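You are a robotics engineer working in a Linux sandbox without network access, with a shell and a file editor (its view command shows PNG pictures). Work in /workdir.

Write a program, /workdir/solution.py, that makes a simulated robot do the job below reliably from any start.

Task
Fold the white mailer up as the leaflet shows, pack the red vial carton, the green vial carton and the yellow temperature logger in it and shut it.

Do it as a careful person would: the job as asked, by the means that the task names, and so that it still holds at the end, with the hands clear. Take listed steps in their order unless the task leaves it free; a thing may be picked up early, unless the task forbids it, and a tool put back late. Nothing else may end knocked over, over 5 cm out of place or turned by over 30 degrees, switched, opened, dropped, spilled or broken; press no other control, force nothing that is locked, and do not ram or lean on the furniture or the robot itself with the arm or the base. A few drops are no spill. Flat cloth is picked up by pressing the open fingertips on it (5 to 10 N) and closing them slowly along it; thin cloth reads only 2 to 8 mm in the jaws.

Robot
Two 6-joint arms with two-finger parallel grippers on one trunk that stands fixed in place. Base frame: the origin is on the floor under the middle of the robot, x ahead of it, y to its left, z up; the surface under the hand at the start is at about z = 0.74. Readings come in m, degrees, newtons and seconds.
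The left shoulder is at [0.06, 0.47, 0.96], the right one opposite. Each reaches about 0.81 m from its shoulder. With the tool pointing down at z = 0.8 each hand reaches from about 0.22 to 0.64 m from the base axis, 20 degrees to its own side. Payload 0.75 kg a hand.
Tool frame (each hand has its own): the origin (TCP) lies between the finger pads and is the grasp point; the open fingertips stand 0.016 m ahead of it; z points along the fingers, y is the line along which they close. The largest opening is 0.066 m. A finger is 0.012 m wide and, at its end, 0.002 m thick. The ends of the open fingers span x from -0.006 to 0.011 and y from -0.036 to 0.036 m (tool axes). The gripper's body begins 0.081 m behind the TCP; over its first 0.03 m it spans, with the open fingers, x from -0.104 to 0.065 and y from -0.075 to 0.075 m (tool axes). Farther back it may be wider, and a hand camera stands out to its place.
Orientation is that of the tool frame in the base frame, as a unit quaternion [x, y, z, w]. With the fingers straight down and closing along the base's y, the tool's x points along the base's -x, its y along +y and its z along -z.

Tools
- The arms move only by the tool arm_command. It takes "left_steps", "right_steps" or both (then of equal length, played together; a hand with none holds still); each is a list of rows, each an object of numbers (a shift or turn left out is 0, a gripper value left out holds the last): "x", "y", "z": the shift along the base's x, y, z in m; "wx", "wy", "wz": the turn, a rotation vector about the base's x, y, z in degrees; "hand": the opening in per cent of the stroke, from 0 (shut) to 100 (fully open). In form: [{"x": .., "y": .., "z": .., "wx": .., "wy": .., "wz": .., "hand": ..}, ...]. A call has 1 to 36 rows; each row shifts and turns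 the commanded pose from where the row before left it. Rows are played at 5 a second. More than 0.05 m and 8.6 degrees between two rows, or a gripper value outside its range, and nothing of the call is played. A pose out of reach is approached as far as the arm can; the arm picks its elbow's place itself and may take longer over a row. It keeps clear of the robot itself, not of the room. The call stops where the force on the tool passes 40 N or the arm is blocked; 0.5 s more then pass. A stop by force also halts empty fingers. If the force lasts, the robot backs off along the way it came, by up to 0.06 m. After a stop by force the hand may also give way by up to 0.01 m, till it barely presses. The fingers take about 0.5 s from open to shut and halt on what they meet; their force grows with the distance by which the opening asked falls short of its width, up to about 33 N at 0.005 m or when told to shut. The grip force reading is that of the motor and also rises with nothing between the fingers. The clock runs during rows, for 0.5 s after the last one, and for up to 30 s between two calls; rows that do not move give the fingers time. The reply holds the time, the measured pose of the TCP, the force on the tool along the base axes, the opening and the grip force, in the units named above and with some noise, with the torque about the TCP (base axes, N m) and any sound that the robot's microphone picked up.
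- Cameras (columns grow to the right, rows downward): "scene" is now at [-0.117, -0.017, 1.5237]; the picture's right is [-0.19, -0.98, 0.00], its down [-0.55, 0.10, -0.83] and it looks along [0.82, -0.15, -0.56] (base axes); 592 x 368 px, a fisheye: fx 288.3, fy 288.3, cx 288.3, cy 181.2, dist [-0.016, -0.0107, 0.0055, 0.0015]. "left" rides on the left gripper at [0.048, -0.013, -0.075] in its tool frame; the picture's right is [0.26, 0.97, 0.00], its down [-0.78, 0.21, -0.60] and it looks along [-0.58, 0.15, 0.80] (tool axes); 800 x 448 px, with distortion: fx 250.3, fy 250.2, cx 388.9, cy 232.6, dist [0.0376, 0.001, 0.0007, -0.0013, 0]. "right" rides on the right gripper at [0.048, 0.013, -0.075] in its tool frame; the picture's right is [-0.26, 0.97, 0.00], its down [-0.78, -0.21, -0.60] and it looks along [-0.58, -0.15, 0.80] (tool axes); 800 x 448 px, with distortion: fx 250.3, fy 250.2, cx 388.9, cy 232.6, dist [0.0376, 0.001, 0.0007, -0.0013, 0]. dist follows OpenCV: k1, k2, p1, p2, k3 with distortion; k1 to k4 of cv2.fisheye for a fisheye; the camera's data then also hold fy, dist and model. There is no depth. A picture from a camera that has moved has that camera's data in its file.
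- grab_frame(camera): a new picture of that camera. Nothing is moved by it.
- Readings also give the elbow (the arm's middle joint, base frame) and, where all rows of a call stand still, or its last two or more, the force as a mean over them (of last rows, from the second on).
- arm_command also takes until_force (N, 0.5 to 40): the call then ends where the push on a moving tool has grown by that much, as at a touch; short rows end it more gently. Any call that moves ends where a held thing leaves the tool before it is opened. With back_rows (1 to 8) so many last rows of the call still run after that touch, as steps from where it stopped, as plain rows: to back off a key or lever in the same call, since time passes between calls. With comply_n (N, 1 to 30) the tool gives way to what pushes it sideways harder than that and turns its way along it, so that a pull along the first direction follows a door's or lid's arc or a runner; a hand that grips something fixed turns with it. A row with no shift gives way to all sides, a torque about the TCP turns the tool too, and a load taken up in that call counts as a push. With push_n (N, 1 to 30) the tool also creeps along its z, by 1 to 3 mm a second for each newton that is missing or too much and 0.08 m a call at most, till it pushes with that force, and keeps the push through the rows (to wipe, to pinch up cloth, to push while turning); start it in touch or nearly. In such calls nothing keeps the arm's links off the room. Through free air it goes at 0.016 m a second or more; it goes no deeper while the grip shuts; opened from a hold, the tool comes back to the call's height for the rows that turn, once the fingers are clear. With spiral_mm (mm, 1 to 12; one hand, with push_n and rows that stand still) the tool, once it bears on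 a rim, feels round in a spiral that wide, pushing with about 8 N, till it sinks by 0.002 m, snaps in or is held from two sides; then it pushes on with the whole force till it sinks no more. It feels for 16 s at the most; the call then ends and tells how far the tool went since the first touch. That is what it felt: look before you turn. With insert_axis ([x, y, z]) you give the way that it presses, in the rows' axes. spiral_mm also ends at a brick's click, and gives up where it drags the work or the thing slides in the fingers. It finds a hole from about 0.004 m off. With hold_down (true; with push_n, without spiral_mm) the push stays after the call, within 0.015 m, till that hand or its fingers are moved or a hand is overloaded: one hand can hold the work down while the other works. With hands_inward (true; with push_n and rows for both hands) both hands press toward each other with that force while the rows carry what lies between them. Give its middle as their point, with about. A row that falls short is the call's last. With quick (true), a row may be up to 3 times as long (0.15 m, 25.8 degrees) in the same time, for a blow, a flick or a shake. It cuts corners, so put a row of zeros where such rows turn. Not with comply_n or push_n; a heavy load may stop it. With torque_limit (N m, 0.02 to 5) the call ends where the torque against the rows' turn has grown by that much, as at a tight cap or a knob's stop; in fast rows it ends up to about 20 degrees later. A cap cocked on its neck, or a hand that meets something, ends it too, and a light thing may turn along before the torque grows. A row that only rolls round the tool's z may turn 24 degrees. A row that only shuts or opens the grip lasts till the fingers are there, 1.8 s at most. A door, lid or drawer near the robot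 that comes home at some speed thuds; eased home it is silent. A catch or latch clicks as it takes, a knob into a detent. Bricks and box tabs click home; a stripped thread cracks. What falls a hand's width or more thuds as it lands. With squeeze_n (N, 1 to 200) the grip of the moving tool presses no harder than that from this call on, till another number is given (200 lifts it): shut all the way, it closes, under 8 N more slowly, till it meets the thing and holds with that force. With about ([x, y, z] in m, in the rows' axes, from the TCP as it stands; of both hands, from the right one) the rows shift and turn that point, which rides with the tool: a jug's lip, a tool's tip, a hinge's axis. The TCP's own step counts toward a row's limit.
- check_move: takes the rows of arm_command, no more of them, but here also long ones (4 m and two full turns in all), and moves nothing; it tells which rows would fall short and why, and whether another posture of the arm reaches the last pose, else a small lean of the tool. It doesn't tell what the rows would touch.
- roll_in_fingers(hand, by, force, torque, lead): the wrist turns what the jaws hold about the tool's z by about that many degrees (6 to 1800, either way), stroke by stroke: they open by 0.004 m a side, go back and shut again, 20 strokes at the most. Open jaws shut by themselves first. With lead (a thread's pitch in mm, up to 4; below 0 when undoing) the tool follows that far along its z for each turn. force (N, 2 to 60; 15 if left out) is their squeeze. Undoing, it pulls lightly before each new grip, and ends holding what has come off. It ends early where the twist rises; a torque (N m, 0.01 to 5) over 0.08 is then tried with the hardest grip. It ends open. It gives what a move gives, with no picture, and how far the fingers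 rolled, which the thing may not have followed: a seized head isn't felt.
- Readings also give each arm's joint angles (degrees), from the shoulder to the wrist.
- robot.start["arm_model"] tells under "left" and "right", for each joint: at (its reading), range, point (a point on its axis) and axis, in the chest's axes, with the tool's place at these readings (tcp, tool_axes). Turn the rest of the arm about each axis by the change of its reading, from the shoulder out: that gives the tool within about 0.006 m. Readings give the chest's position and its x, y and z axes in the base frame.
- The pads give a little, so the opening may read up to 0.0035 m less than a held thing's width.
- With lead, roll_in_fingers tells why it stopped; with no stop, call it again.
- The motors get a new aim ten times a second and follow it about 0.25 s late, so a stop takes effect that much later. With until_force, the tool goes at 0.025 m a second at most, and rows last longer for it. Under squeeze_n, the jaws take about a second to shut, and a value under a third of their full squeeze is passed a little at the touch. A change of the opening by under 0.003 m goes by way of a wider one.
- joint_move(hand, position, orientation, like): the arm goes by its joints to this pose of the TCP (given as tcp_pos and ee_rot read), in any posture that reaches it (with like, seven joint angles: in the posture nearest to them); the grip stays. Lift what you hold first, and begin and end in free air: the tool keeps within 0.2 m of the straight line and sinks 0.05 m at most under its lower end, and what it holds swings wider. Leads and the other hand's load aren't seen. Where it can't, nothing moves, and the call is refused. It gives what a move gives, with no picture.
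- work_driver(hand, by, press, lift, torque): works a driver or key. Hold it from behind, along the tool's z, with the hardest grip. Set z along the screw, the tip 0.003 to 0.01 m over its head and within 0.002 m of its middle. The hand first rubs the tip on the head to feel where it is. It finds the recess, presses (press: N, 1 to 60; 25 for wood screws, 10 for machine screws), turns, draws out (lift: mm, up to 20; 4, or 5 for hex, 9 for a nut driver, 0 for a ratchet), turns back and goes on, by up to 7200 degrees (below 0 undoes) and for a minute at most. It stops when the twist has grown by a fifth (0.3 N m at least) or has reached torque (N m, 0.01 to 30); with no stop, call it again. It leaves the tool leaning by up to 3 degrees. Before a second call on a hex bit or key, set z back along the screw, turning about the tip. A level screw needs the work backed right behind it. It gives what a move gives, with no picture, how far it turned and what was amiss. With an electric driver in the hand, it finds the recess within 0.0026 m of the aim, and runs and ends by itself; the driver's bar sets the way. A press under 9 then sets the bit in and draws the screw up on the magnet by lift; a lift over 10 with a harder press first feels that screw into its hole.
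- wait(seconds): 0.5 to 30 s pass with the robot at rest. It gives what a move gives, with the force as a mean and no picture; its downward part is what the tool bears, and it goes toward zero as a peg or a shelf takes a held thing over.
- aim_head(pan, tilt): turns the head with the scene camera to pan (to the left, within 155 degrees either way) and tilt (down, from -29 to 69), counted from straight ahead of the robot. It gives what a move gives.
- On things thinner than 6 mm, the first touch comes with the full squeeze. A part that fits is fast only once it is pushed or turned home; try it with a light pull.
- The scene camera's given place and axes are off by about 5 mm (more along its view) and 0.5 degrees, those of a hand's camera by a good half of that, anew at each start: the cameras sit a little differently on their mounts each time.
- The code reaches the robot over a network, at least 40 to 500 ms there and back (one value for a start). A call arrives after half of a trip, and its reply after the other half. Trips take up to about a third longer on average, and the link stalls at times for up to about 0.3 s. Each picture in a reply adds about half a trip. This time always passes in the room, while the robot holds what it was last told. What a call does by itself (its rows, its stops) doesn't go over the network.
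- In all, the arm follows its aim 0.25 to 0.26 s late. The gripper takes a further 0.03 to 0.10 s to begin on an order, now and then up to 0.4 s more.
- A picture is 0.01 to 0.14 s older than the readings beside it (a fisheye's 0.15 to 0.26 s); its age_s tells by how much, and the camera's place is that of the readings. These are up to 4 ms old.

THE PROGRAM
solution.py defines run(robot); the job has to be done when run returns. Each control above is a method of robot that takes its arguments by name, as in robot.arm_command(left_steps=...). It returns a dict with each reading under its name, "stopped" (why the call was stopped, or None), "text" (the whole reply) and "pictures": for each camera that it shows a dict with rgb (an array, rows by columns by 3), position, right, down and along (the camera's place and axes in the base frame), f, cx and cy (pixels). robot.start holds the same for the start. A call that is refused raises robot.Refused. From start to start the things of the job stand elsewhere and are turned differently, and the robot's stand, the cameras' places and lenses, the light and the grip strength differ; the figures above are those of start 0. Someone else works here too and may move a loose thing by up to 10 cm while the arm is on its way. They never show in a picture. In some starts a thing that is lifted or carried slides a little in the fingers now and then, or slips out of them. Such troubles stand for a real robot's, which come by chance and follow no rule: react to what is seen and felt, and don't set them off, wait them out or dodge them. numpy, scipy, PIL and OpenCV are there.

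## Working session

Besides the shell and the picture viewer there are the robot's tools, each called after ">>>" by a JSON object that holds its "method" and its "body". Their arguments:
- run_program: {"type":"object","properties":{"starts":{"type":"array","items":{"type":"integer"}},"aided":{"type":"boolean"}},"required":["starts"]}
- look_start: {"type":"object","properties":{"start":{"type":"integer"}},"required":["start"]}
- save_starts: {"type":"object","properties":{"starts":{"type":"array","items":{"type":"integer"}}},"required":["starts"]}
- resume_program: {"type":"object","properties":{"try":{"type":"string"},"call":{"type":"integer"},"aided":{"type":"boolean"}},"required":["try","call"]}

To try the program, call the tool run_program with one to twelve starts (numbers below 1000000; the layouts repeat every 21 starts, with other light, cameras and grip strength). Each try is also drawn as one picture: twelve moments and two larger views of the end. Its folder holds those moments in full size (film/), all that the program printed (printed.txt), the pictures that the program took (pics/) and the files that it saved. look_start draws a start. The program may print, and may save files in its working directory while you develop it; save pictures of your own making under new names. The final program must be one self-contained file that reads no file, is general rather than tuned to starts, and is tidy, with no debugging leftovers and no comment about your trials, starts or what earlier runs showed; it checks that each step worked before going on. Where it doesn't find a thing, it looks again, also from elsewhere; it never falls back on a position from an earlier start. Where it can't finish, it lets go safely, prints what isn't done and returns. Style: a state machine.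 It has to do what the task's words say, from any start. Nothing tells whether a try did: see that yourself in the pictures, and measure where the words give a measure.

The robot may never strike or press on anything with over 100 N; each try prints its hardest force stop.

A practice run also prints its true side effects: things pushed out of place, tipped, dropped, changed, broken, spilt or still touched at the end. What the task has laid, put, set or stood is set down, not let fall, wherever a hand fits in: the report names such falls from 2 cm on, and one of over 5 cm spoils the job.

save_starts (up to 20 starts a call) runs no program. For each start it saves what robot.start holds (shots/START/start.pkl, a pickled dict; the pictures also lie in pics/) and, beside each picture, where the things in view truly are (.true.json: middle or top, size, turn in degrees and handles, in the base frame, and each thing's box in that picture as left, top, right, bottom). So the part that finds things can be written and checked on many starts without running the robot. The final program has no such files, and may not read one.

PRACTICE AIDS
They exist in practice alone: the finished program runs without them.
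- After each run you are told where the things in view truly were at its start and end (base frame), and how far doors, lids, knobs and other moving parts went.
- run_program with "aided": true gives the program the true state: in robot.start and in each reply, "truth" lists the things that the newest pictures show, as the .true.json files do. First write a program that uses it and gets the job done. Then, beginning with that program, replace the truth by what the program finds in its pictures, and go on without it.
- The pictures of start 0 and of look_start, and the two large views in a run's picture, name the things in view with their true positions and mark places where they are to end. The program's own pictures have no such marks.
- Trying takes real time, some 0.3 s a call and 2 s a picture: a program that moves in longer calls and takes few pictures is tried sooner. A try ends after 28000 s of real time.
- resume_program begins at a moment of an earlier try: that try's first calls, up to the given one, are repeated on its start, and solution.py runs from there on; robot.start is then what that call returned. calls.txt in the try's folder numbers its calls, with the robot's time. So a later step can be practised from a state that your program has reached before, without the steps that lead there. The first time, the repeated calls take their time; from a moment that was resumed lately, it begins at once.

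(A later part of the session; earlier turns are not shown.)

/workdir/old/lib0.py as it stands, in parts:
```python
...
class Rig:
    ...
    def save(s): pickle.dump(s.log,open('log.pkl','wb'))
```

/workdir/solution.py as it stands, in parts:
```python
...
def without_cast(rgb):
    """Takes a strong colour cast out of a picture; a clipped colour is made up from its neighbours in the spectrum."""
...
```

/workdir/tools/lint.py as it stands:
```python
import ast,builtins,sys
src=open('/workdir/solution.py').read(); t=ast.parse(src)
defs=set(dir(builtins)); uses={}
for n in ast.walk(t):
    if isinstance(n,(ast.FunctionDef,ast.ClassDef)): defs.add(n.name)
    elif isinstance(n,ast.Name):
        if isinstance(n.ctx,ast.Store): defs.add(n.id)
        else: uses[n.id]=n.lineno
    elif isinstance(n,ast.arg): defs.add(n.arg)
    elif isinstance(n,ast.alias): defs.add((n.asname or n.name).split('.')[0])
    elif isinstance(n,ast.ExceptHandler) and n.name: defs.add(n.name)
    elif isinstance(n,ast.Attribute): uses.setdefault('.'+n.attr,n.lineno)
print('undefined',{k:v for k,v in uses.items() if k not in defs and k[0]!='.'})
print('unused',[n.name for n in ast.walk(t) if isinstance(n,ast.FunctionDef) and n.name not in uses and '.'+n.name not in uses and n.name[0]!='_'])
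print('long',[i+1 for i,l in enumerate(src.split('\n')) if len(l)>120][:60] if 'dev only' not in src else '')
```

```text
start 206: the program ran to its end; ended at 1253 s after 861 calls; force stops 0; side effects: none; picture: runs/137_start206/film.png
truly, at the start (base frame, m): white mailer middle [0.295, -0.045, 0.741], turned -114.0 degrees; red vial carton middle [0.297, 0.248, 0.756], turned -98.0 degrees; white mailer inside top [0.298, -0.047, 0.743], turned -114.0 degrees; green vial carton middle [0.38, 0.285, 0.756], turned -124.0 degrees; yellow temperature logger middle [0.306, -0.326, 0.749], turned -63.0 degrees; white mailer back wall middle [0.373, -0.079, 0.741], turned to -0.0 degrees (shut 90.0, open 0.0); white mailer right back ear middle [0.326, -0.183, 0.741], turned to 0.0 degrees (shut 90.0, open 0.0); white mailer right outer wall middle [0.245, -0.16, 0.741], turned to -0.0 degrees (shut 90.0, open 0.0); white mailer right lid wing middle [0.408, -0.209, 0.741], turned to 0.0 degrees (shut 90.0, open 0.0); white mailer lid middle [0.45, -0.113, 0.741], turned to -0.0 degrees (shut 90.0, open 0.0); white mailer right wall top middle [0.231, -0.192, 0.741], turned to 0.0 degrees (shut 90.0, open 0.0); white mailer left inner wall middle [0.372, 0.133, 0.741], turned to 0.0 degrees (shut 90.0, open 0.0); white mailer left wall top middle [0.358, 0.101, 0.741], turned to 0.0 degrees (shut 90.0, open 0.0); white mailer right inner wall middle [0.217, -0.223, 0.741], turned to 0.0 degrees (shut 90.0, open 0.0); white mailer front wall middle [0.216, -0.011, 0.741], turned to 0.0 degrees (shut 90.0, open 0.0); white mailer left outer wall middle [0.344, 0.069, 0.741], turned to -0.0 degrees (shut 90.0, open 0.0)
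truly, at the end (base frame, m): white mailer left wall top middle [0.37, 0.072, 0.804], turned to 93.2 degrees (shut 90.0, open 0.0); white mailer right wall top middle [0.359, -0.108, 0.805], turned to 83.2 degrees (shut 90.0, open 0.0); white mailer left outer wall middle [0.37, 0.076, 0.773], turned to 89.6 degrees (shut 90.0, open 0.0); white mailer left lid wing middle [0.373, 0.064, 0.779], turned to 90.5 degrees (shut 90.0, open 0.0); white mailer left inner wall middle [0.37, 0.068, 0.773], turned to 86.1 degrees (shut 90.0, open 0.0); white mailer right outer wall middle [0.358, -0.111, 0.773], turned to 89.6 degrees (shut 90.0, open 0.0); white mailer right inner wall middle [0.359, -0.104, 0.774], turned to 96.1 degrees (shut 90.0, open 0.0); white mailer lid middle [0.367, -0.018, 0.802], turned to 93.9 degrees (shut 90.0, open 0.0); white mailer front wall middle [0.31, -0.014, 0.773], turned to 88.9 degrees (shut 90.0, open 0.0); white mailer back wall middle [0.419, -0.021, 0.773], turned to 88.6 degrees (shut 90.0, open 0.0)
truly, parts that move: white mailer back wall turns from 90 (shut) to 0 (open) degrees: -0 at the start, -0.1 to 161.9 on the way, 88.6 at the end; white mailer right back ear turns from 90 (shut) to 0 (open) degrees: 0 at the start, -75.3 to 172 on the way, 89.5 at the end; white mailer right outer wall turns from 90 (shut) to 0 (open) degrees: -0 at the start, -3.3 to 90.3 on the way, 89.6 at the end; white mailer right lid wing turns from 90 (shut) to 0 (open) degrees: 0 at the start, -1.5 to 172 on the way, 89.9 at the end; white mailer lid turns from 90 (shut) to 0 (open) degrees: -0 at the start, -94.8 to 93.9 on the way, 93.9 at the end; white mailer right wall top turns from 90 (shut) to 0 (open) degrees: 0 at the start, -0.2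 to 98.6 on the way, 83.2 at the end; white mailer left inner wall turns from 90 (shut) to 0 (open) degrees: 0 at the start, 0 to 111.1 on the way, 86.1 at the end; white mailer left wall top turns from 90 (shut) to 0 (open) degrees: 0 at the start, -0.1 to 98.2 on the way, 93.2 at the end

start 207: the program ran to its end; ended at 1273 s after 877 calls; force stops 0; side effects: none; picture: runs/137_start207/film.png
truly, at the start (base frame, m): white mailer middle [0.273, -0.002, 0.741], turned -81.0 degrees; red vial carton middle [0.236, 0.288, 0.756], turned -62.0 degrees; white mailer inside top [0.277, -0.001, 0.743], turned -81.0 degrees; green vial carton middle [0.353, 0.308, 0.756], turned -100.0 degrees; yellow temperature logger middle [0.265, -0.378, 0.749], turned -57.0 degrees; white mailer right back ear middle [0.374, -0.101, 0.741], turned to 0.0 degrees (shut 90.0, open 0.0); white mailer right outer wall middle [0.292, -0.125, 0.741], turned to -0.0 degrees (shut 90.0, open 0.0); white mailer right wall top middle [0.298, -0.16, 0.741], turned to 0.0 degrees (shut 90.0, open 0.0); white mailer right inner wall middle [0.303, -0.194, 0.741], turned to 0.0 degrees (shut 90.0, open 0.0); white mailer left back ear middle [0.338, 0.124, 0.741], turned to 0.0 degrees (shut 90.0, open 0.0); white mailer left lid wing middle [0.423, 0.129, 0.741], turned to 0.0 degrees (shut 90.0, open 0.0); white mailer left inner wall middle [0.242, 0.19, 0.741], turned to 0.0 degrees (shut 90.0, open 0.0); white mailer left wall top middle [0.247, 0.156, 0.741], turned to 0.0 degrees (shut 90.0, open 0.0); white mailer right lid wing middle [0.457, -0.079, 0.741], turned to 0.0 degrees (shut 90.0, open 0.0); white mailer back wall middle [0.357, 0.012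, 0.741], turned to -0.0 degrees (shut 90.0, open 0.0); white mailer right front ear middle [0.207, -0.127, 0.741], turned to -0.0 degrees (shut 90.0, open 0.0)
truly, at the end (base frame, m): white mailer left wall top middle [0.37, 0.085, 0.804], turned to 93.7 degrees (shut 90.0, open 0.0); white mailer left outer wall middle [0.37, 0.088, 0.773], turned to 89.6 degrees (shut 90.0, open 0.0); white mailer left lid wing middle [0.372, 0.076, 0.779], turned to 90.7 degrees (shut 90.0, open 0.0); white mailer left inner wall middle [0.37, 0.081, 0.773], turned to 85.7 degrees (shut 90.0, open 0.0); white mailer right wall top middle [0.362, -0.095, 0.805], turned to 79.9 degrees (shut 90.0, open 0.0); white mailer right outer wall middle [0.362, -0.099, 0.773], turned to 89.6 degrees (shut 90.0, open 0.0); white mailer right inner wall middle [0.362, -0.092, 0.775], turned to 99.4 degrees (shut 90.0, open 0.0); white mailer lid middle [0.368, -0.005, 0.802], turned to 92.7 degrees (shut 90.0, open 0.0); white mailer front wall middle [0.312, -0.003, 0.773], turned to 90.6 degrees (shut 90.0, open 0.0); white mailer back wall middle [0.42, -0.008, 0.773], turned to 89.8 degrees (shut 90.0, open 0.0)
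truly, parts that move: white mailer right back ear turns from 90 (shut) to 0 (open) degrees: 0 at the start, -76.8 to 172 on the way, 89.5 at the end; white mailer right outer wall turns from 90 (shut) to 0 (open) degrees: -0 at the start, -3.3 to 90.3 on the way, 89.6 at the end; white mailer right wall top turns from 90 (shut) to 0 (open) degrees: 0 at the start, -0.1 to 98.1 on the way, 79.9 at the end; white mailer right inner wall turns from 90 (shut) to 0 (open) degrees: 0 at the start, 0 to 111.2 on the way, 99.4 at the end; white mailer left back ear turns from 90 (shut) to 0 (open) degrees: 0 at the start, -76.8 to 172 on the way, 89.5 at the end; white mailer left lid wing turns from 90 (shut) to 0 (open) degrees: 0 at the start, -10.8 to 172 on the way, 90.7 at the end; white mailer left inner wall turns from 90 (shut) to 0 (open) degrees: 0 at the start, -0.1 to 111.8 on the way, 85.7 at the end; white mailer left wall top turns from 90 (shut) to 0 (open) degrees: 0 at the start, -0.1 to 98 on the way, 93.7 at the end

start 208: the program ran to its end; ended at 1080 s after 867 calls; force stops 0; side effects: none; picture: runs/137_start208/film.png
truly, at the start (base frame, m): white mailer middle [0.335, -0.015, 0.741], turned -64.0 degrees; red vial carton middle [0.356, 0.294, 0.756], turned -100.0 degrees; white mailer inside top [0.339, -0.013, 0.743], turned -64.0 degrees; green vial carton middle [0.424, 0.247, 0.756], turned -62.0 degrees; yellow temperature logger middle [0.423, -0.41, 0.749], turned -58.0 degrees; white mailer right wall top middle [0.404, -0.159, 0.741], turned to 0.0 degrees (shut 90.0, open 0.0); white mailer right inner wall middle [0.419, -0.19, 0.741], turned to 0.0 degrees (shut 90.0, open 0.0); white mailer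 right outer wall middle [0.389, -0.127, 0.741], turned to -0.0 degrees (shut 90.0, open 0.0); white mailer right front ear middle [0.308, -0.154, 0.741], turned to -0.0 degrees (shut 90.0, open 0.0); white mailer right back ear middle [0.46, -0.081, 0.741], turned to 0.0 degrees (shut 90.0, open 0.0); white mailer left back ear middle [0.362, 0.124, 0.741], turned to 0.0 degrees (shut 90.0, open 0.0); white mailer left outer wall middle [0.281, 0.098, 0.741], turned to -0.0 degrees (shut 90.0, open 0.0); white mailer left wall top middle [0.266, 0.129, 0.741], turned to 0.0 degrees (shut 90.0, open 0.0); white mailer front wall middle [0.258, -0.052, 0.741], turned to 0.0 degrees (shut 90.0, open 0.0); white mailer left inner wall middle [0.251, 0.16, 0.741], turned to 0.0 degrees (shut 90.0, open 0.0); white mailer left lid wing middle [0.442, 0.154, 0.741], turned to 0.0 degrees (shut 90.0, open 0.0)
truly, at the end (base frame, m): white mailer left wall top middle [0.368, 0.078, 0.804], turned to 93.8 degrees (shut 90.0, open 0.0); white mailer left outer wall middle [0.368, 0.081, 0.773], turned to 89.6 degrees (shut 90.0, open 0.0); white mailer right wall top middle [0.366, -0.103, 0.805], turned to 81.6 degrees (shut 90.0, open 0.0); white mailer left lid wing middle [0.371, 0.07, 0.779], turned to 89.8 degrees (shut 90.0, open 0.0); white mailer left inner wall middle [0.368, 0.074, 0.773], turned to 85.5 degrees (shut 90.0, open 0.0); white mailer right outer wall middle [0.366, -0.106, 0.773], turned to 89.6 degrees (shut 90.0, open 0.0); white mailer right inner wall middle [0.366, -0.099, 0.775], turned to 97.7 degrees (shut 90.0, open 0.0); white mailer lid middle [0.369, -0.012, 0.802], turned to 92.9 degrees (shut 90.0, open 0.0); white mailer front wall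 middle [0.314, -0.012, 0.773], turned to 90.7 degrees (shut 90.0, open 0.0); white mailer back wall middle [0.421, -0.013, 0.773], turned to 89.6 degrees (shut 90.0, open 0.0)
truly, parts that move: white mailer right wall top turns from 90 (shut) to 0 (open) degrees: 0 at the start, -0.1 to 98.1 on the way, 81.6 at the end; white mailer right inner wall turns from 90 (shut) to 0 (open) degrees: 0 at the start, 0 to 110.2 on the way, 97.7 at the end; white mailer right outer wall turns from 90 (shut) to 0 (open) degrees: -0 at the start, -2.1 to 90.4 on the way, 89.6 at the end; white mailer right front ear turns from 90 (shut) to 0 (open) degrees: -0 at the start, -77.7 to 172 on the way, 89.5 at the end; white mailer right back ear turns from 90 (shut) to 0 (open) degrees: 0 at the start, -76.5 to 172 on the way, 89.5 at the end; white mailer left back ear turns from 90 (shut) to 0 (open) degrees: 0 at the start, -76.5 to 172 on the way, 89.5 at the end; white mailer left outer wall turns from 90 (shut) to 0 (open) degrees: -0 at the start, -0.1 to 90.4 on the way, 89.6 at the end; white mailer left wall top turns from 90 (shut) to 0 (open) degrees: 0 at the start, -0.1 to 98.8 on the way, 93.8 at the end

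start 209: the program ran to its end; ended at 1150 s after 855 calls; force stops 0; side effects: none; picture: runs/137_start209/film.png
truly, at the start (base frame, m): white mailer middle [0.279, -0.088, 0.741], turned -56.0 degrees; red vial carton middle [0.24, 0.24, 0.756], turned -61.0 degrees; white mailer inside top [0.282, -0.086, 0.743], turned -56.0 degrees; green vial carton middle [0.397, 0.252, 0.756], turned -93.0 degrees; yellow temperature logger middle [0.439, -0.444, 0.749], turned -76.0 degrees; white mailer left lid wing middle [0.36, 0.094, 0.741], turned to 0.0 degrees (shut 90.0, open 0.0); white mailer left back ear middle [0.285, 0.053, 0.741], turned to 0.0 degrees (shut 90.0, open 0.0); white mailer lid middle [0.419, 0.007, 0.741], turned to -0.0 degrees (shut 90.0, open 0.0); white mailer back wall middle [0.35, -0.04, 0.741], turned to -0.0 degrees (shut 90.0, open 0.0); white mailer tuck flap middle [0.486, 0.052, 0.741], turned to -0.0 degrees (shut 90.0, open 0.0); white mailer left outer wall middle [0.209, 0.015, 0.741], turned to -0.0 degrees (shut 90.0, open 0.0); white mailer right inner wall middle [0.388, -0.249, 0.741], turned to 0.0 degrees (shut 90.0, open 0.0); white mailer right wall top middle [0.368, -0.221, 0.741], turned to 0.0 degrees (shut 90.0, open 0.0); white mailer right outer wall middle [0.349, -0.192, 0.741], turned to -0.0 degrees (shut 90.0, open 0.0); white mailer right lid wing middle [0.478, -0.08, 0.741], turned to 0.0 degrees (shut 90.0, open 0.0); white mailer right back ear middle [0.412, -0.135, 0.741], turned to 0.0 degrees (shut 90.0, open 0.0)
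truly, at the end (base frame, m): white mailer left wall top middle [0.379, 0.079, 0.804], turned to 93.7 degrees (shut 90.0, open 0.0); white mailer left outer wall middle [0.379, 0.082, 0.773], turned to 89.6 degrees (shut 90.0, open 0.0); white mailer left lid wing middle [0.381, 0.071, 0.779], turned to 89.7 degrees (shut 90.0, open 0.0); white mailer right wall top middle [0.388, -0.102, 0.805], turned to 80.3 degrees (shut 90.0, open 0.0); white mailer left inner wall middle [0.379, 0.075, 0.773], turned to 85.6 degrees (shut 90.0, open 0.0); white mailer right outer wall middle [0.388, -0.105, 0.773], turned to 89.6 degrees (shut 90.0, open 0.0); white mailer right inner wall middle [0.387, -0.098, 0.775], turned to 99.0 degrees (shut 90.0, open 0.0); white mailer lid middle [0.384, -0.011, 0.802], turned to 92.0 degrees (shut 90.0, open 0.0); white mailer back wall middle [0.437, -0.009, 0.773], turned to 90.5 degrees (shut 90.0, open 0.0); white mailer front wall middle [0.329, -0.014, 0.773], turned to 88.9 degrees (shut 90.0, open 0.0); spare grid tray middle [0.548, 0.68, 0.914], turned -90.0 degrees
truly, parts that move: white mailer left lid wing turns from 90 (shut) to 0 (open) degrees: 0 at the start, -11.2 to 172 on the way, 89.7 at the end; white mailer left back ear turns from 90 (shut) to 0 (open) degrees: 0 at the start, -75.4 to 172 on the way, 89.5 at the end; white mailer lid turns from 90 (shut) to 0 (open) degrees: -0 at the start, -93 to 92.1 on the way, 92 at the end; white mailer back wall turns from 90 (shut) to 0 (open) degrees: -0 at the start, -0 to 162 on the way, 90.5 at the end; white mailer tuck flap turns from 90 (shut) to 0 (open) degrees: -0 at the start, -1.3 to 120 on the way, 87.5 at the end; white mailer left outer wall turns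 from 90 (shut) to 0 (open) degrees: -0 at the start, -0 to 90.4 on the way, 89.6 at the end; white mailer right inner wall turns from 90 (shut) to 0 (open) degrees: 0 at the start, 0 to 108.6 on the way, 99 at the end; white mailer right wall top turns from 90 (shut) to 0 (open) degrees: 0 at the start, -0.1 to 98.5 on the way, 80.3 at the end

start 210: the program ran to its end; ended at 1193 s after 840 calls; force stops 0; side effects: none; picture: runs/137_start210/film.png
truly, at the start (base frame, m): white mailer middle [0.323, -0.028, 0.741], turned -106.0 degrees; red vial carton middle [0.319, 0.277, 0.756], turned -115.0 degrees; white mailer inside top [0.327, -0.029, 0.743], turned -106.0 degrees; green vial carton middle [0.436, 0.258, 0.756], turned -93.0 degrees; yellow temperature logger middle [0.35, -0.436, 0.749], turned -130.0 degrees; white mailer left inner wall middle [0.377, 0.159, 0.741], turned to 0.0 degrees (shut 90.0, open 0.0); white mailer left wall top middle [0.367, 0.126, 0.741], turned to 0.0 degrees (shut 90.0, open 0.0); white mailer left outer wall middle [0.358, 0.092, 0.741], turned to -0.0 degrees (shut 90.0, open 0.0); white mailer left front ear middle [0.274, 0.105, 0.741], turned to -0.0 degrees (shut 90.0, open 0.0); white mailer left back ear middle [0.435, 0.058, 0.741], turned to 0.0 degrees (shut 90.0, open 0.0); white mailer right back ear middle [0.372, -0.16, 0.741], turned to 0.0 degrees (shut 90.0, open 0.0); white mailer right outer wall middle [0.288, -0.148, 0.741], turned to -0.0 degrees (shut 90.0, open 0.0); white mailer back wall middle [0.405, -0.051, 0.741], turned to -0.0 degrees (shut 90.0, open 0.0); white mailer right wall top middle [0.278, -0.181, 0.741], turned to 0.0 degrees (shut 90.0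, open 0.0); white mailer right inner wall middle [0.269, -0.214, 0.741], turned to 0.0 degrees (shut 90.0, open 0.0); white mailer right front ear middle [0.21, -0.113, 0.741], turned to -0.0 degrees (shut 90.0, open 0.0)
truly, at the end (base frame, m): white mailer left wall top middle [0.364, 0.079, 0.804], turned to 93.3 degrees (shut 90.0, open 0.0); white mailer left outer wall middle [0.364, 0.082, 0.773], turned to 89.6 degrees (shut 90.0, open 0.0); white mailer right wall top middle [0.365, -0.102, 0.805], turned to 85.4 degrees (shut 90.0, open 0.0); white mailer left lid wing middle [0.366, 0.07, 0.779], turned to 90.6 degrees (shut 90.0, open 0.0); white mailer left inner wall middle [0.364, 0.075, 0.773], turned to 86.1 degrees (shut 90.0, open 0.0); white mailer right outer wall middle [0.365, -0.105, 0.773], turned to 89.6 degrees (shut 90.0, open 0.0); white mailer right inner wall middle [0.365, -0.098, 0.774], turned to 93.9 degrees (shut 90.0, open 0.0); white mailer lid middle [0.365, -0.012, 0.802], turned to 92.1 degrees (shut 90.0, open 0.0); white mailer front wall middle [0.31, -0.012, 0.773], turned to 89.7 degrees (shut 90.0, open 0.0); white mailer back wall middle [0.418, -0.011, 0.773], turned to 90.4 degrees (shut 90.0, open 0.0); leaflet middle [0.715, -0.106, 0.873], turned -88.0 degrees
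truly, parts that move: white mailer left inner wall turns from 90 (shut) to 0 (open) degrees: 0 at the start, -0.1 to 110.1 on the way, 86.1 at the end; white mailer left wall top turns from 90 (shut) to 0 (open) degrees: 0 at the start, -0.1 to 98.1 on the way, 93.3 at the end; white mailer left outer wall turns from 90 (shut) to 0 (open) degrees: -0 at the start, -0.1 to 90.4 on the way, 89.6 at the end; white mailer left front ear turns from 90 (shut) to 0 (open) degrees: -0 at the start, -77.6 to 172 on the way, 89.5 at the end; white mailer left back ear turns from 90 (shut) to 0 (open) degrees: 0 at the start, -76.9 to 172 on the way, 89.5 at the end; white mailer right back ear turns from 90 (shut) to 0 (open) degrees: 0 at the start, -76.9 to 172 on the way, 89.5 at the end; white mailer right outer wall turns from 90 (shut) to 0 (open) degrees: -0 at the start, -4 to 90.4 on the way, 89.6 at the end; white mailer back wall turns from 90 (shut) to 0 (open) degrees: -0 at the start, -0 to 162.7 on the way, 90.4 at the end

start 211: the program ran to its end; ended at 1227 s after 840 calls; force stops 0; side effects: none; picture: runs/137_start211/film.png
truly, at the start (base frame, m): white mailer middle [0.314, -0.061, 0.741], turned -99.0 degrees; red vial carton middle [0.312, 0.287, 0.756], turned -81.0 degrees; white mailer inside top [0.318, -0.062, 0.743], turned -99.0 degrees; green vial carton middle [0.515, 0.235, 0.756], turned -79.0 degrees; yellow temperature logger middle [0.285, -0.377, 0.749], turned -92.0 degrees; white mailer right outer wall middle [0.294, -0.184, 0.741], turned to -0.0 degrees (shut 90.0, open 0.0); white mailer right back ear middle [0.379, -0.187, 0.741], turned to 0.0 degrees (shut 90.0, open 0.0); white mailer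 right wall top middle [0.288, -0.219, 0.741], turned to 0.0 degrees (shut 90.0, open 0.0); white mailer back wall middle [0.399, -0.075, 0.741], turned to -0.0 degrees (shut 90.0, open 0.0); white mailer right front ear middle [0.213, -0.16, 0.741], turned to -0.0 degrees (shut 90.0, open 0.0); white mailer right inner wall middle [0.283, -0.253, 0.741], turned to 0.0 degrees (shut 90.0, open 0.0); white mailer front wall middle [0.23, -0.047, 0.741], turned to 0.0 degrees (shut 90.0, open 0.0); white mailer right lid wing middle [0.465, -0.192, 0.741], turned to 0.0 degrees (shut 90.0, open 0.0); white mailer lid middle [0.481, -0.088, 0.741], turned to -0.0 degrees (shut 90.0, open 0.0); white mailer left inner wall middle [0.345, 0.131, 0.741], turned to 0.0 degrees (shut 90.0, open 0.0); white mailer left back ear middle [0.415, 0.038, 0.741], turned to 0.0 degrees (shut 90.0, open 0.0)
truly, at the end (base frame, m): white mailer left wall top middle [0.364, 0.081, 0.804], turned to 93.3 degrees (shut 90.0, open 0.0); white mailer left outer wall middle [0.364, 0.085, 0.773], turned to 89.6 degrees (shut 90.0, open 0.0); white mailer right wall top middle [0.362, -0.099, 0.805], turned to 89.6 degrees (shut 90.0, open 0.0); white mailer left lid wing middle [0.368, 0.073, 0.779], turned to 90.3 degrees (shut 90.0, open 0.0); white mailer left inner wall middle [0.364, 0.077, 0.773], turned to 86.1 degrees (shut 90.0, open 0.0); white mailer right outer wall middle [0.362, -0.102, 0.773], turned to 89.5 degrees (shut 90.0, open 0.0); white mailer right inner wall middle [0.362, -0.095, 0.774], turned to 89.8 degrees (shut 90.0, open 0.0); white mailer right lid wing middle [0.366, -0.091, 0.779], turned to 89.7 degrees (shut 90.0, open 0.0); white mailer lid middle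 [0.366, -0.009, 0.802], turned to 94.0 degrees (shut 90.0, open 0.0); white mailer front wall middle [0.308, -0.008, 0.773], turned to 88.8 degrees (shut 90.0, open 0.0); white mailer back wall middle [0.418, -0.01, 0.773], turned to 88.5 degrees (shut 90.0, open 0.0)
truly, parts that move: white mailer right outer wall turns from 90 (shut) to 0 (open) degrees: -0 at the start, -4.3 to 90.4 on the way, 89.5 at the end; white mailer right back ear turns from 90 (shut) to 0 (open) degrees: 0 at the start, -74.4 to 172 on the way, 89.5 at the end; white mailer right wall top turns from 90 (shut) to 0 (open) degrees: 0 at the start, -0.3 to 98.1 on the way, 89.6 at the end; white mailer back wall turns from 90 (shut) to 0 (open) degrees: -0 at the start, -0 to 162.2 on the way, 88.5 at the end; white mailer right front ear turns from 90 (shut) to 0 (open) degrees: -0 at the start, -77.9 to 172 on the way, 89.5 at the end; white mailer right inner wall turns from 90 (shut) to 0 (open) degrees: 0 at the start, 0 to 110.3 on the way, 89.8 at the end; white mailer front wall turns from 90 (shut) to 0 (open) degrees: 0 at the start, 0 to 163 on the way, 88.8 at the end; white mailer right lid wing turns from 90 (shut) to 0 (open) degrees: 0 at the start, -6.3 to 172 on the way, 89.7 at the end

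start 212: the program ran to its end; ended at 1212 s after 838 calls; force stops 0; side effects: none; picture: runs/137_start212/film.png
truly, at the start (base frame, m): white mailer middle [0.325, -0.025, 0.741], turned -123.0 degrees; red vial carton middle [0.332, 0.299, 0.756], turned -112.0 degrees; white mailer inside top [0.328, -0.027, 0.743], turned -123.0 degrees; green vial carton middle [0.528, 0.233, 0.756], turned -91.0 degrees; yellow temperature logger middle [0.394, -0.39, 0.749], turned -57.0 degrees; white mailer left front ear middle [0.316, 0.116, 0.741], turned to -0.0 degrees (shut 90.0, open 0.0); white mailer left outer wall middle [0.393, 0.08, 0.741], turned to -0.0 degrees (shut 90.0, open 0.0); white mailer left wall top middle [0.412, 0.109, 0.741], turned to 0.0 degrees (shut 90.0, open 0.0); white mailer left inner wall middle [0.43, 0.138, 0.741], turned to 0.0 degrees (shut 90.0, open 0.0); white mailer front wall middle [0.253, 0.021, 0.741], turned to 0.0 degrees (shut 90.0, open 0.0); white mailer right outer wall middle [0.257, -0.13, 0.741], turned to -0.0 degrees (shut 90.0, open 0.0); white mailer right wall top middle [0.238, -0.159, 0.741], turned to 0.0 degrees (shut 90.0, open 0.0); white mailer right front ear middle [0.192, -0.075, 0.741], turned to -0.0 degrees (shut 90.0, open 0.0); white mailer left back ear middle [0.457, 0.025, 0.741], turned to 0.0 degrees (shut 90.0, open 0.0); white mailer right back ear middle [0.334, -0.166, 0.741], turned to 0.0 degrees (shut 90.0, open 0.0); white mailer right inner wall middle [0.219, -0.188, 0.741], turned to 0.0 degrees (shut 90.0, open 0.0)
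truly, at the end (base frame, m): white mailer left wall top middle [0.362, 0.085, 0.804], turned to 93.2 degrees (shut 90.0, open 0.0); white mailer left outer wall middle [0.362, 0.089, 0.773], turned to 89.6 degrees (shut 90.0, open 0.0); white mailer left lid wing middle [0.365, 0.077, 0.779], turned to 90.1 degrees (shut 90.0, open 0.0); white mailer left inner wall middle [0.362, 0.082, 0.773], turned to 86.1 degrees (shut 90.0, open 0.0); white mailer right wall top middle [0.363, -0.095, 0.805], turned to 80.4 degrees (shut 90.0, open 0.0); white mailer right outer wall middle [0.363, -0.098, 0.773], turned to 89.6 degrees (shut 90.0, open 0.0); white mailer right inner wall middle [0.363, -0.091, 0.775], turned to 98.9 degrees (shut 90.0, open 0.0); white mailer right lid wing middle [0.366, -0.086, 0.779], turned to 92.3 degrees (shut 90.0, open 0.0); white mailer lid middle [0.365, -0.005, 0.802], turned to 92.9 degrees (shut 90.0, open 0.0); white mailer back wall middle [0.417, -0.005, 0.773], turned to 89.7 degrees (shut 90.0, open 0.0); white mailer front wall middle [0.309, -0.005, 0.773], turned to 90.7 degrees (shut 90.0, open 0.0)
truly, parts that move: white mailer left front ear turns from 90 (shut) to 0 (open) degrees: -0 at the start, -78.1 to 172 on the way, 89.5 at the end; white mailer left outer wall turns from 90 (shut) to 0 (open) degrees: -0 at the start, -0.1 to 90.4 on the way, 89.6 at the end; white mailer left wall top turns from 90 (shut) to 0 (open) degrees: 0 at the start, -0.1 to 97.8 on the way, 93.2 at the end; white mailer left inner wall turns from 90 (shut) to 0 (open) degrees: 0 at the start, -0.1 to 109.2 on the way, 86.1 at the end; white mailer front wall turns from 90 (shut) to 0 (open) degrees: 0 at the start, 0 to 163.1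 on the way, 90.7 at the end; white mailer right outer wall turns from 90 (shut) to 0 (open) degrees: -0 at the start, -2.3 to 90.4 on the way, 89.6 at the end; white mailer right wall top turns from 90 (shut) to 0 (open) degrees: 0 at the start, -0.3 to 98.8 on the way, 80.4 at the end; white mailer right front ear turns from 90 (shut) to 0 (open) degrees: -0 at the start, -78.1 to 172 on the way, 89.5 at the end

start 213: the program ran to its end; ended at 1143 s after 884 calls; force stops 0; side effects: none; picture: runs/137_start213/film.png
truly, at the start (base frame, m): white mailer middle [0.262, 0.038, 0.741], turned -75.0 degrees; red vial carton middle [0.341, 0.275, 0.756], turned -66.0 degrees; white mailer inside top [0.266, 0.039, 0.743], turned -75.0 degrees; green vial carton middle [0.426, 0.287, 0.756], turned -53.0 degrees; yellow temperature logger middle [0.354, -0.345, 0.749], turned -96.0 degrees; white mailer right wall top middle [0.302, -0.117, 0.741], turned to 0.0 degrees (shut 90.0, open 0.0); white mailer right outer wall middle [0.293, -0.083, 0.741], turned to -0.0 degrees (shut 90.0, open 0.0); white mailer right inner wall middle [0.31, -0.15, 0.741], turned to 0.0 degrees (shut 90.0, open 0.0); white mailer right back ear middle [0.372, -0.051, 0.741], turned to 0.0 degrees (shut 90.0, open 0.0); white mailer left lid wing middle [0.4, 0.182, 0.741], turned to 0.0 degrees (shut 90.0, open 0.0); white mailer right lid wing middle [0.452, -0.021, 0.741], turned to 0.0 degrees (shut 90.0, open 0.0); white mailer back wall middle [0.345, 0.059, 0.741], turned to -0.0 degrees (shut 90.0, open 0.0); spare grid tray middle [0.548, 0.68, 0.914], turned -90.0 degrees; white mailer left back ear middle [0.315, 0.169, 0.741], turned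 to 0.0 degrees (shut 90.0, open 0.0); white mailer tuck flap middle [0.504, 0.101, 0.741], turned to -0.0 degrees (shut 90.0, open 0.0); white mailer lid middle [0.426, 0.08, 0.741], turned to -0.0 degrees (shut 90.0, open 0.0)
truly, at the end (base frame, m): white mailer left wall top middle [0.37, 0.07, 0.804], turned to 93.6 degrees (shut 90.0, open 0.0); white mailer right wall top middle [0.357, -0.11, 0.804], turned to 93.6 degrees (shut 90.0, open 0.0); white mailer left outer wall middle [0.37, 0.073, 0.773], turned to 89.6 degrees (shut 90.0, open 0.0); white mailer left lid wing middle [0.374, 0.061, 0.779], turned to 89.7 degrees (shut 90.0, open 0.0); white mailer left inner wall middle [0.37, 0.066, 0.773], turned to 85.8 degrees (shut 90.0, open 0.0); white mailer right outer wall middle [0.357, -0.114, 0.773], turned to 89.6 degrees (shut 90.0, open 0.0); white mailer right lid wing middle [0.362, -0.103, 0.779], turned to 89.4 degrees (shut 90.0, open 0.0); white mailer right inner wall middle [0.358, -0.106, 0.773], turned to 85.8 degrees (shut 90.0, open 0.0); white mailer lid middle [0.367, -0.021, 0.802], turned to 94.1 degrees (shut 90.0, open 0.0); white mailer front wall middle [0.31, -0.017, 0.773], turned to 90.5 degrees (shut 90.0, open 0.0); white mailer back wall middle [0.418, -0.024, 0.773], turned to 88.4 degrees (shut 90.0, open 0.0)
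truly, parts that move: white mailer right wall top turns from 90 (shut) to 0 (open) degrees: 0 at the start, -0.1 to 98 on the way, 93.6 at the end; white mailer right outer wall turns from 90 (shut) to 0 (open) degrees: -0 at the start, -3.3 to 90.3 on the way, 89.6 at the end; white mailer right inner wall turns from 90 (shut) to 0 (open) degrees: 0 at the start, 0 to 110.3 on the way, 85.8 at the end; white mailer right back ear turns from 90 (shut) to 0 (open) degrees: 0 at the start, -73.7 to 172 on the way, 89.5 at the end; white mailer left lid wing turns from 90 (shut) to 0 (open) degrees: 0 at the start, -22.9 to 172 on the way, 89.7 at the end; white mailer right lid wing turns from 90 (shut) to 0 (open) degrees: 0 at the start, -2.7 to 172 on the way, 89.4 at the end; white mailer back wall turns from 90 (shut) to 0 (open) degrees: -0 at the start, -0 to 161.7 on the way, 88.4 at the end; white mailer left back ear turns from 90 (shut) to 0 (open) degrees: 0 at the start, -73.7 to 172 on the way, 89.5 at the end
back wall: stopped in row 7 (right hand): the held thing left the tool

start 214: the program ran to its end; ended at 1106 s after 869 calls; force stops 0; side effects: none; picture: runs/137_start214/film.png
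truly, at the start (base frame, m): white mailer middle [0.333, -0.034, 0.741], turned -121.0 degrees; red vial carton middle [0.332, 0.261, 0.756], turned -115.0 degrees; white mailer inside top [0.336, -0.036, 0.743], turned -121.0 degrees; green vial carton middle [0.44, 0.279, 0.756], turned -54.0 degrees; yellow temperature logger middle [0.31, -0.356, 0.749], turned -87.0 degrees; white mailer right back ear middle [0.347, -0.175, 0.741], turned to 0.0 degrees (shut 90.0, open 0.0); white mailer right outer wall middle [0.269, -0.141, 0.741], turned to -0.0 degrees (shut 90.0, open 0.0); white mailer back wall middle [0.407, -0.078, 0.741], turned to -0.0 degrees (shut 90.0, open 0.0); white mailer right wall top middle [0.251, -0.171, 0.741], turned to 0.0 degrees (shut 90.0, open 0.0); white mailer right lid wing middle [0.425, -0.211, 0.741], turned to 0.0 degrees (shut 90.0, open 0.0); white mailer front wall middle [0.26, 0.01, 0.741], turned to 0.0 degrees (shut 90.0, open 0.0); white mailer right inner wall middle [0.234, -0.201, 0.741], turned to 0.0 degrees (shut 90.0, open 0.0); white mailer lid middle [0.479, -0.121, 0.741], turned to -0.0 degrees (shut 90.0, open 0.0); white mailer left front ear middle [0.319, 0.107, 0.741], turned to -0.0 degrees (shut 90.0, open 0.0); white mailer left back ear middle [0.463, 0.021, 0.741], turned to 0.0 degrees (shut 90.0, open 0.0); white mailer left outer wall middle [0.397, 0.073, 0.741], turned to -0.0 degrees (shut 90.0, open 0.0)
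truly, at the end (base frame, m): white mailer left wall top middle [0.366, 0.079, 0.804], turned to 93.6 degrees (shut 90.0, open 0.0); white mailer left outer wall middle [0.366, 0.082, 0.773], turned to 89.6 degrees (shut 90.0, open 0.0); white mailer left lid wing middle [0.368, 0.071, 0.779], turned to 89.7 degrees (shut 90.0, open 0.0); white mailer left inner wall middle [0.366, 0.075, 0.773], turned to 85.7 degrees (shut 90.0, open 0.0); white mailer right wall top middle [0.361, -0.102, 0.805], turned to 84.7 degrees (shut 90.0, open 0.0); white mailer right outer wall middle [0.361, -0.105, 0.773], turned to 89.6 degrees (shut 90.0, open 0.0); white mailer right inner wall middle [0.361, -0.098, 0.774], turned to 94.6 degrees (shut 90.0, open 0.0); white mailer lid middle [0.365, -0.011, 0.802], turned to 92.7 degrees (shut 90.0, open 0.0); white mailer front wall middle [0.309, -0.01, 0.773], turned to 89.2 degrees (shut 90.0, open 0.0); white mailer back wall middle [0.418, -0.013, 0.773], turned to 89.8 degrees (shut 90.0, open 0.0)
truly, parts that move: white mailer right back ear turns from 90 (shut) to 0 (open) degrees: 0 at the start, -75.2 to 172 on the way, 89.5 at the end; white mailer right outer wall turns from 90 (shut) to 0 (open) degrees: -0 at the start, -2 to 90.3 on the way, 89.6 at the end; white mailer back wall turns from 90 (shut) to 0 (open) degrees: -0 at the start, -0 to 162.3 on the way, 89.8 at the end; white mailer right wall top turns from 90 (shut) to 0 (open) degrees: 0 at the start, -0.2 to 98.3 on the way, 84.7 at the end; white mailer right lid wing turns from 90 (shut) to 0 (open) degrees: 0 at the start, -7.9 to 172 on the way, 89.9 at the end; white mailer front wall turns from 90 (shut) to 0 (open) degrees: 0 at the start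, 0 to 163.1 on the way, 89.2 at the end; white mailer right inner wall turns from 90 (shut) to 0 (open) degrees: 0 at the start, 0 to 109.4 on the way, 94.6 at the end; white mailer lid turns from 90 (shut) to 0 (open) degrees: -0 at the start, -90.9 to 92.8 on the way, 92.7 at the end
back wall: the red vial carton is not held properly
```

```bash
cd /workdir && cp solution.py old/final_d.py && cat tools/ends.py && python3 tools/ends.py 137 && for d in runs/137_*; do echo "$d: $(cat $d/printed.txt | tr '\n' ';')"; done
```

```text
import sys, glob
from PIL import Image, ImageDraw
runs=sorted(glob.glob(f'/workdir/runs/{sys.argv[1]}_start*'))
W=Image.new('RGB',(4*400,((len(runs)+1)//2)*240))
import numpy as np
for i,r in enumerate(runs):
    f=sorted(glob.glob(r+'/pics/*scene.png'),key=lambda p:int(p.split('/')[-1].split('_')[0]))
    def yellow(p):
        a=np.array(Image.open(p).convert('RGB')).astype(int)[190:280,240:350]
        return ((a[...,0]-a[...,2]>70)&(a[...,1]-a[...,2]>45)).sum()
    best=[p for p in f[-14:] if yellow(p)>25]
    for j,p in enumerate((best[0] if best else f[-6],f[-1])):
        im=Image.open(p).convert('RGB').crop((195,160,395,280)).resize((400,240),Image.LANCZOS)
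        ImageDraw.Draw(im).text((4,4),r.split('start')[-1]+' '+p.split('/')[-1],fill='yellow')
        W.paste(im,(800*(i%2)+400*j,240*(i//2)))
W.save('/workdir/v/a.png')
runs/137_start198: 
runs/137_start204: 
runs/137_start205: back wall: the green vial carton is not held properly;
runs/137_start206: 
runs/137_start207: 
runs/137_start208: 
runs/137_start209: 
runs/137_start210: 
runs/137_start211: 
runs/137_start212: 
runs/137_start213: back wall: stopped in row 7 (right hand): the held thing left the tool;
runs/137_start214: back wall: the red vial carton is not held properly;
```

View /workdir/v/a.png

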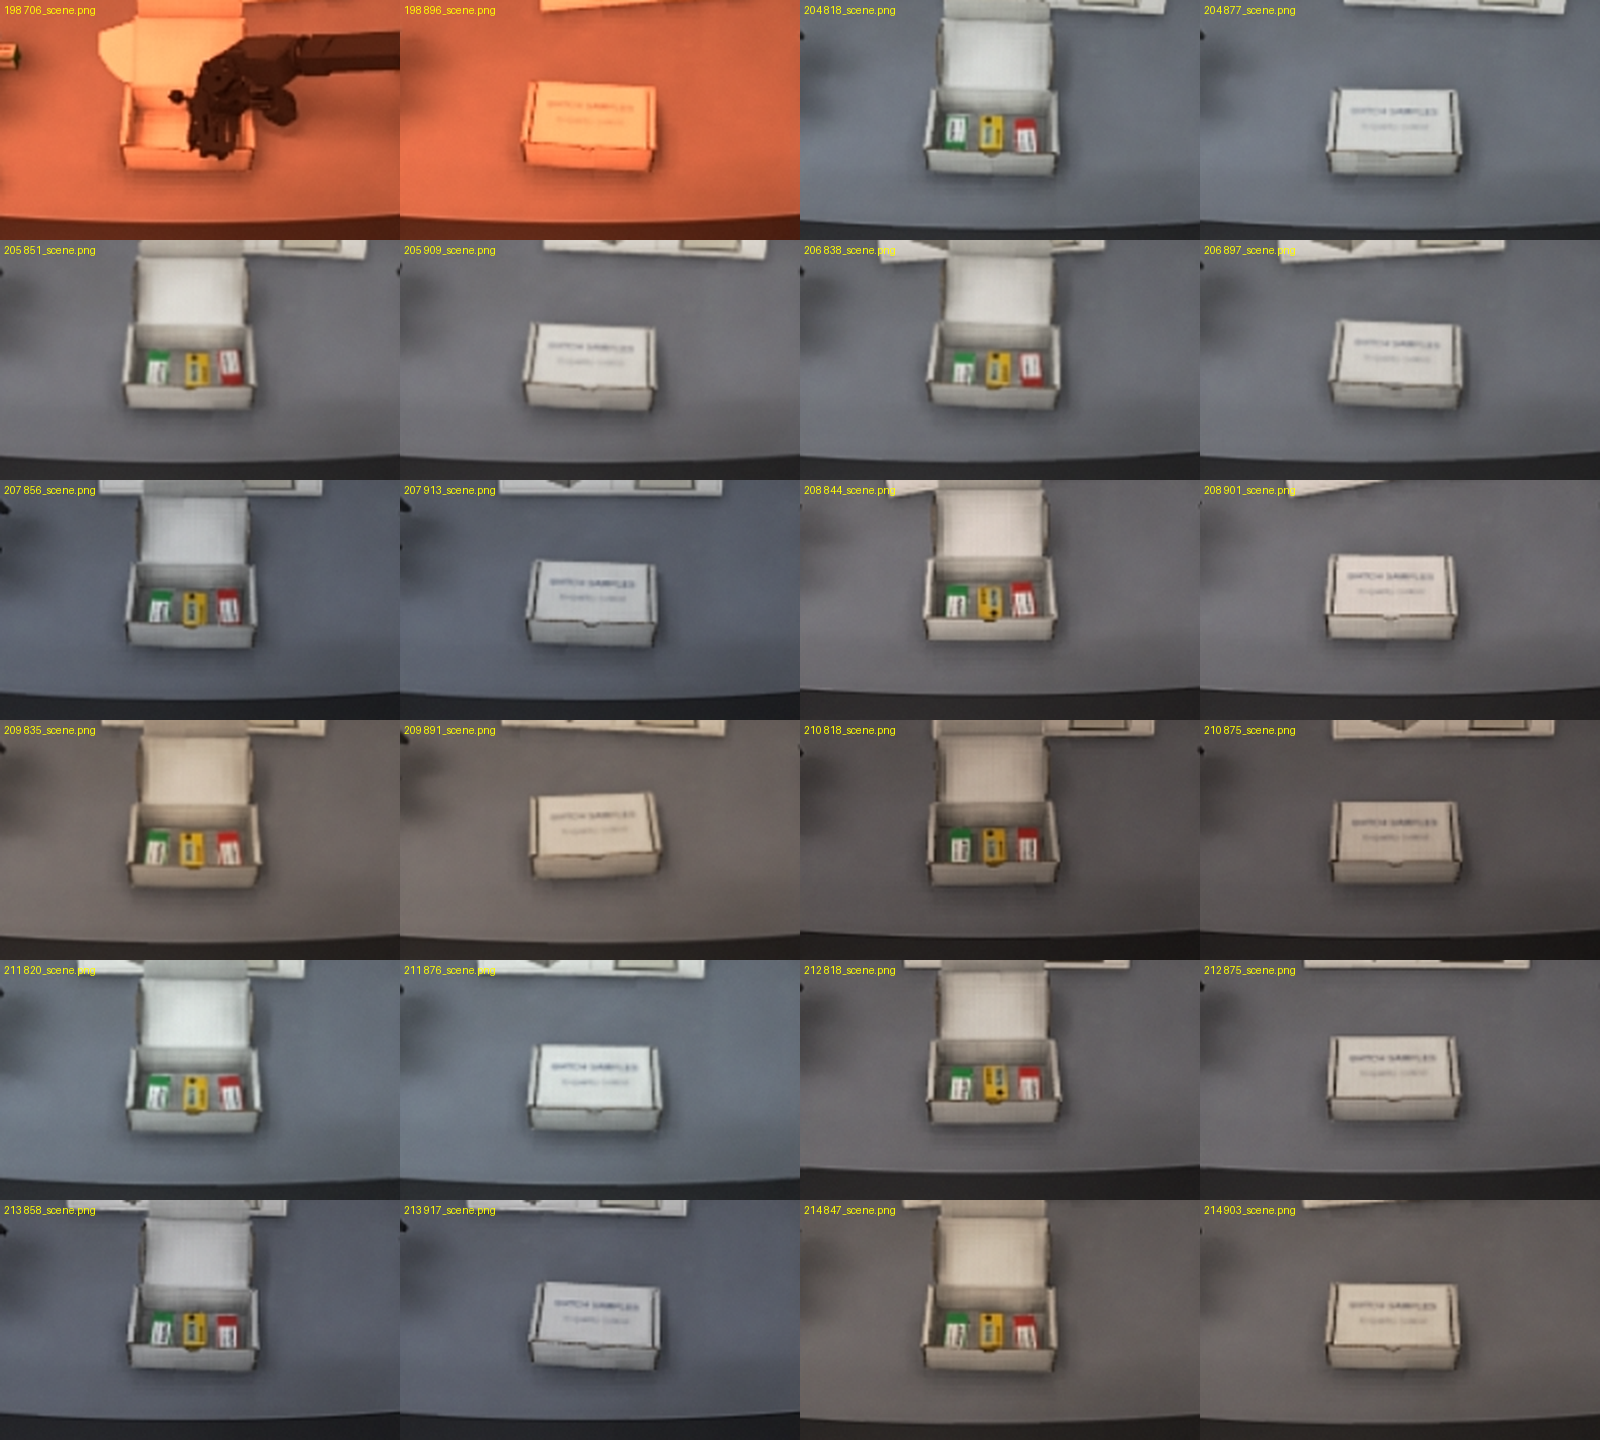

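```bash
cd /workdir && python3 - <<'E'
import glob, importlib.util, numpy as np
from PIL import Image, ImageDraw
spec=importlib.util.spec_from_file_location('s','solution.py'); S=importlib.util.module_from_spec(spec); spec.loader.exec_module(S)
f=sorted(glob.glob('runs/137_start198/pics/*scene.png'))[-8:]
W=Image.new('RGB',(1600,480))
for i,p in enumerate(f):
    im=Image.fromarray(S.without_cast(np.array(Image.open(p).convert('RGB')))).crop((195,160,395,280)).resize((400,240),Image.LANCZOS)
    ImageDraw.Draw(im).text((4,4),p.split('/')[-1],fill='yellow'); W.paste(im,(400*(i%4),240*(i//4)))
W.save('v/b.png')
E
python3 tools/lint.py; cmp solution.py old/cand_d.py && echo unchanged; grep -nE "open\(|truth|pickle|imwrite|\.save\(" solution.py; grep -nE "^(import|from) " solution.py
```

```text
undefined {}
unused []
long []
unchanged
8:import re
9:from contextlib import suppress
10:from functools import partial
11:from itertools import product
13:import cv2
14:import numpy as np
15:from scipy.ndimage import gaussian_filter, map_coordinates
16:from scipy.spatial import cKDTree
17:from scipy.spatial.transform import Rotation
```

View /workdir/v/b.png

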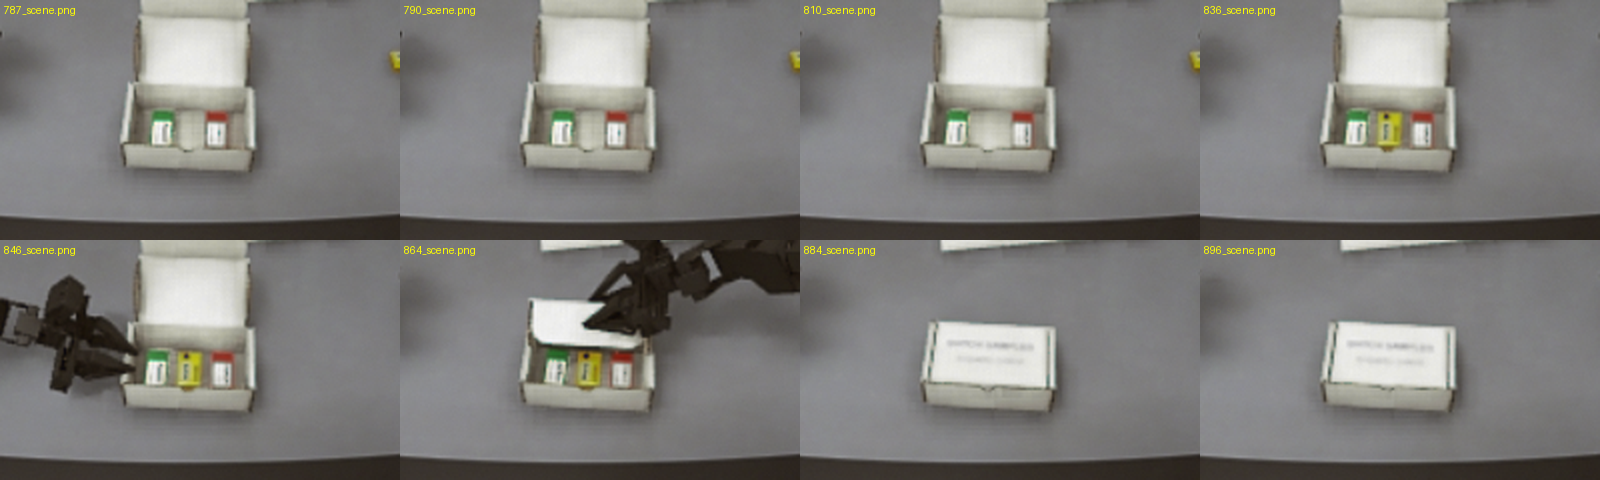

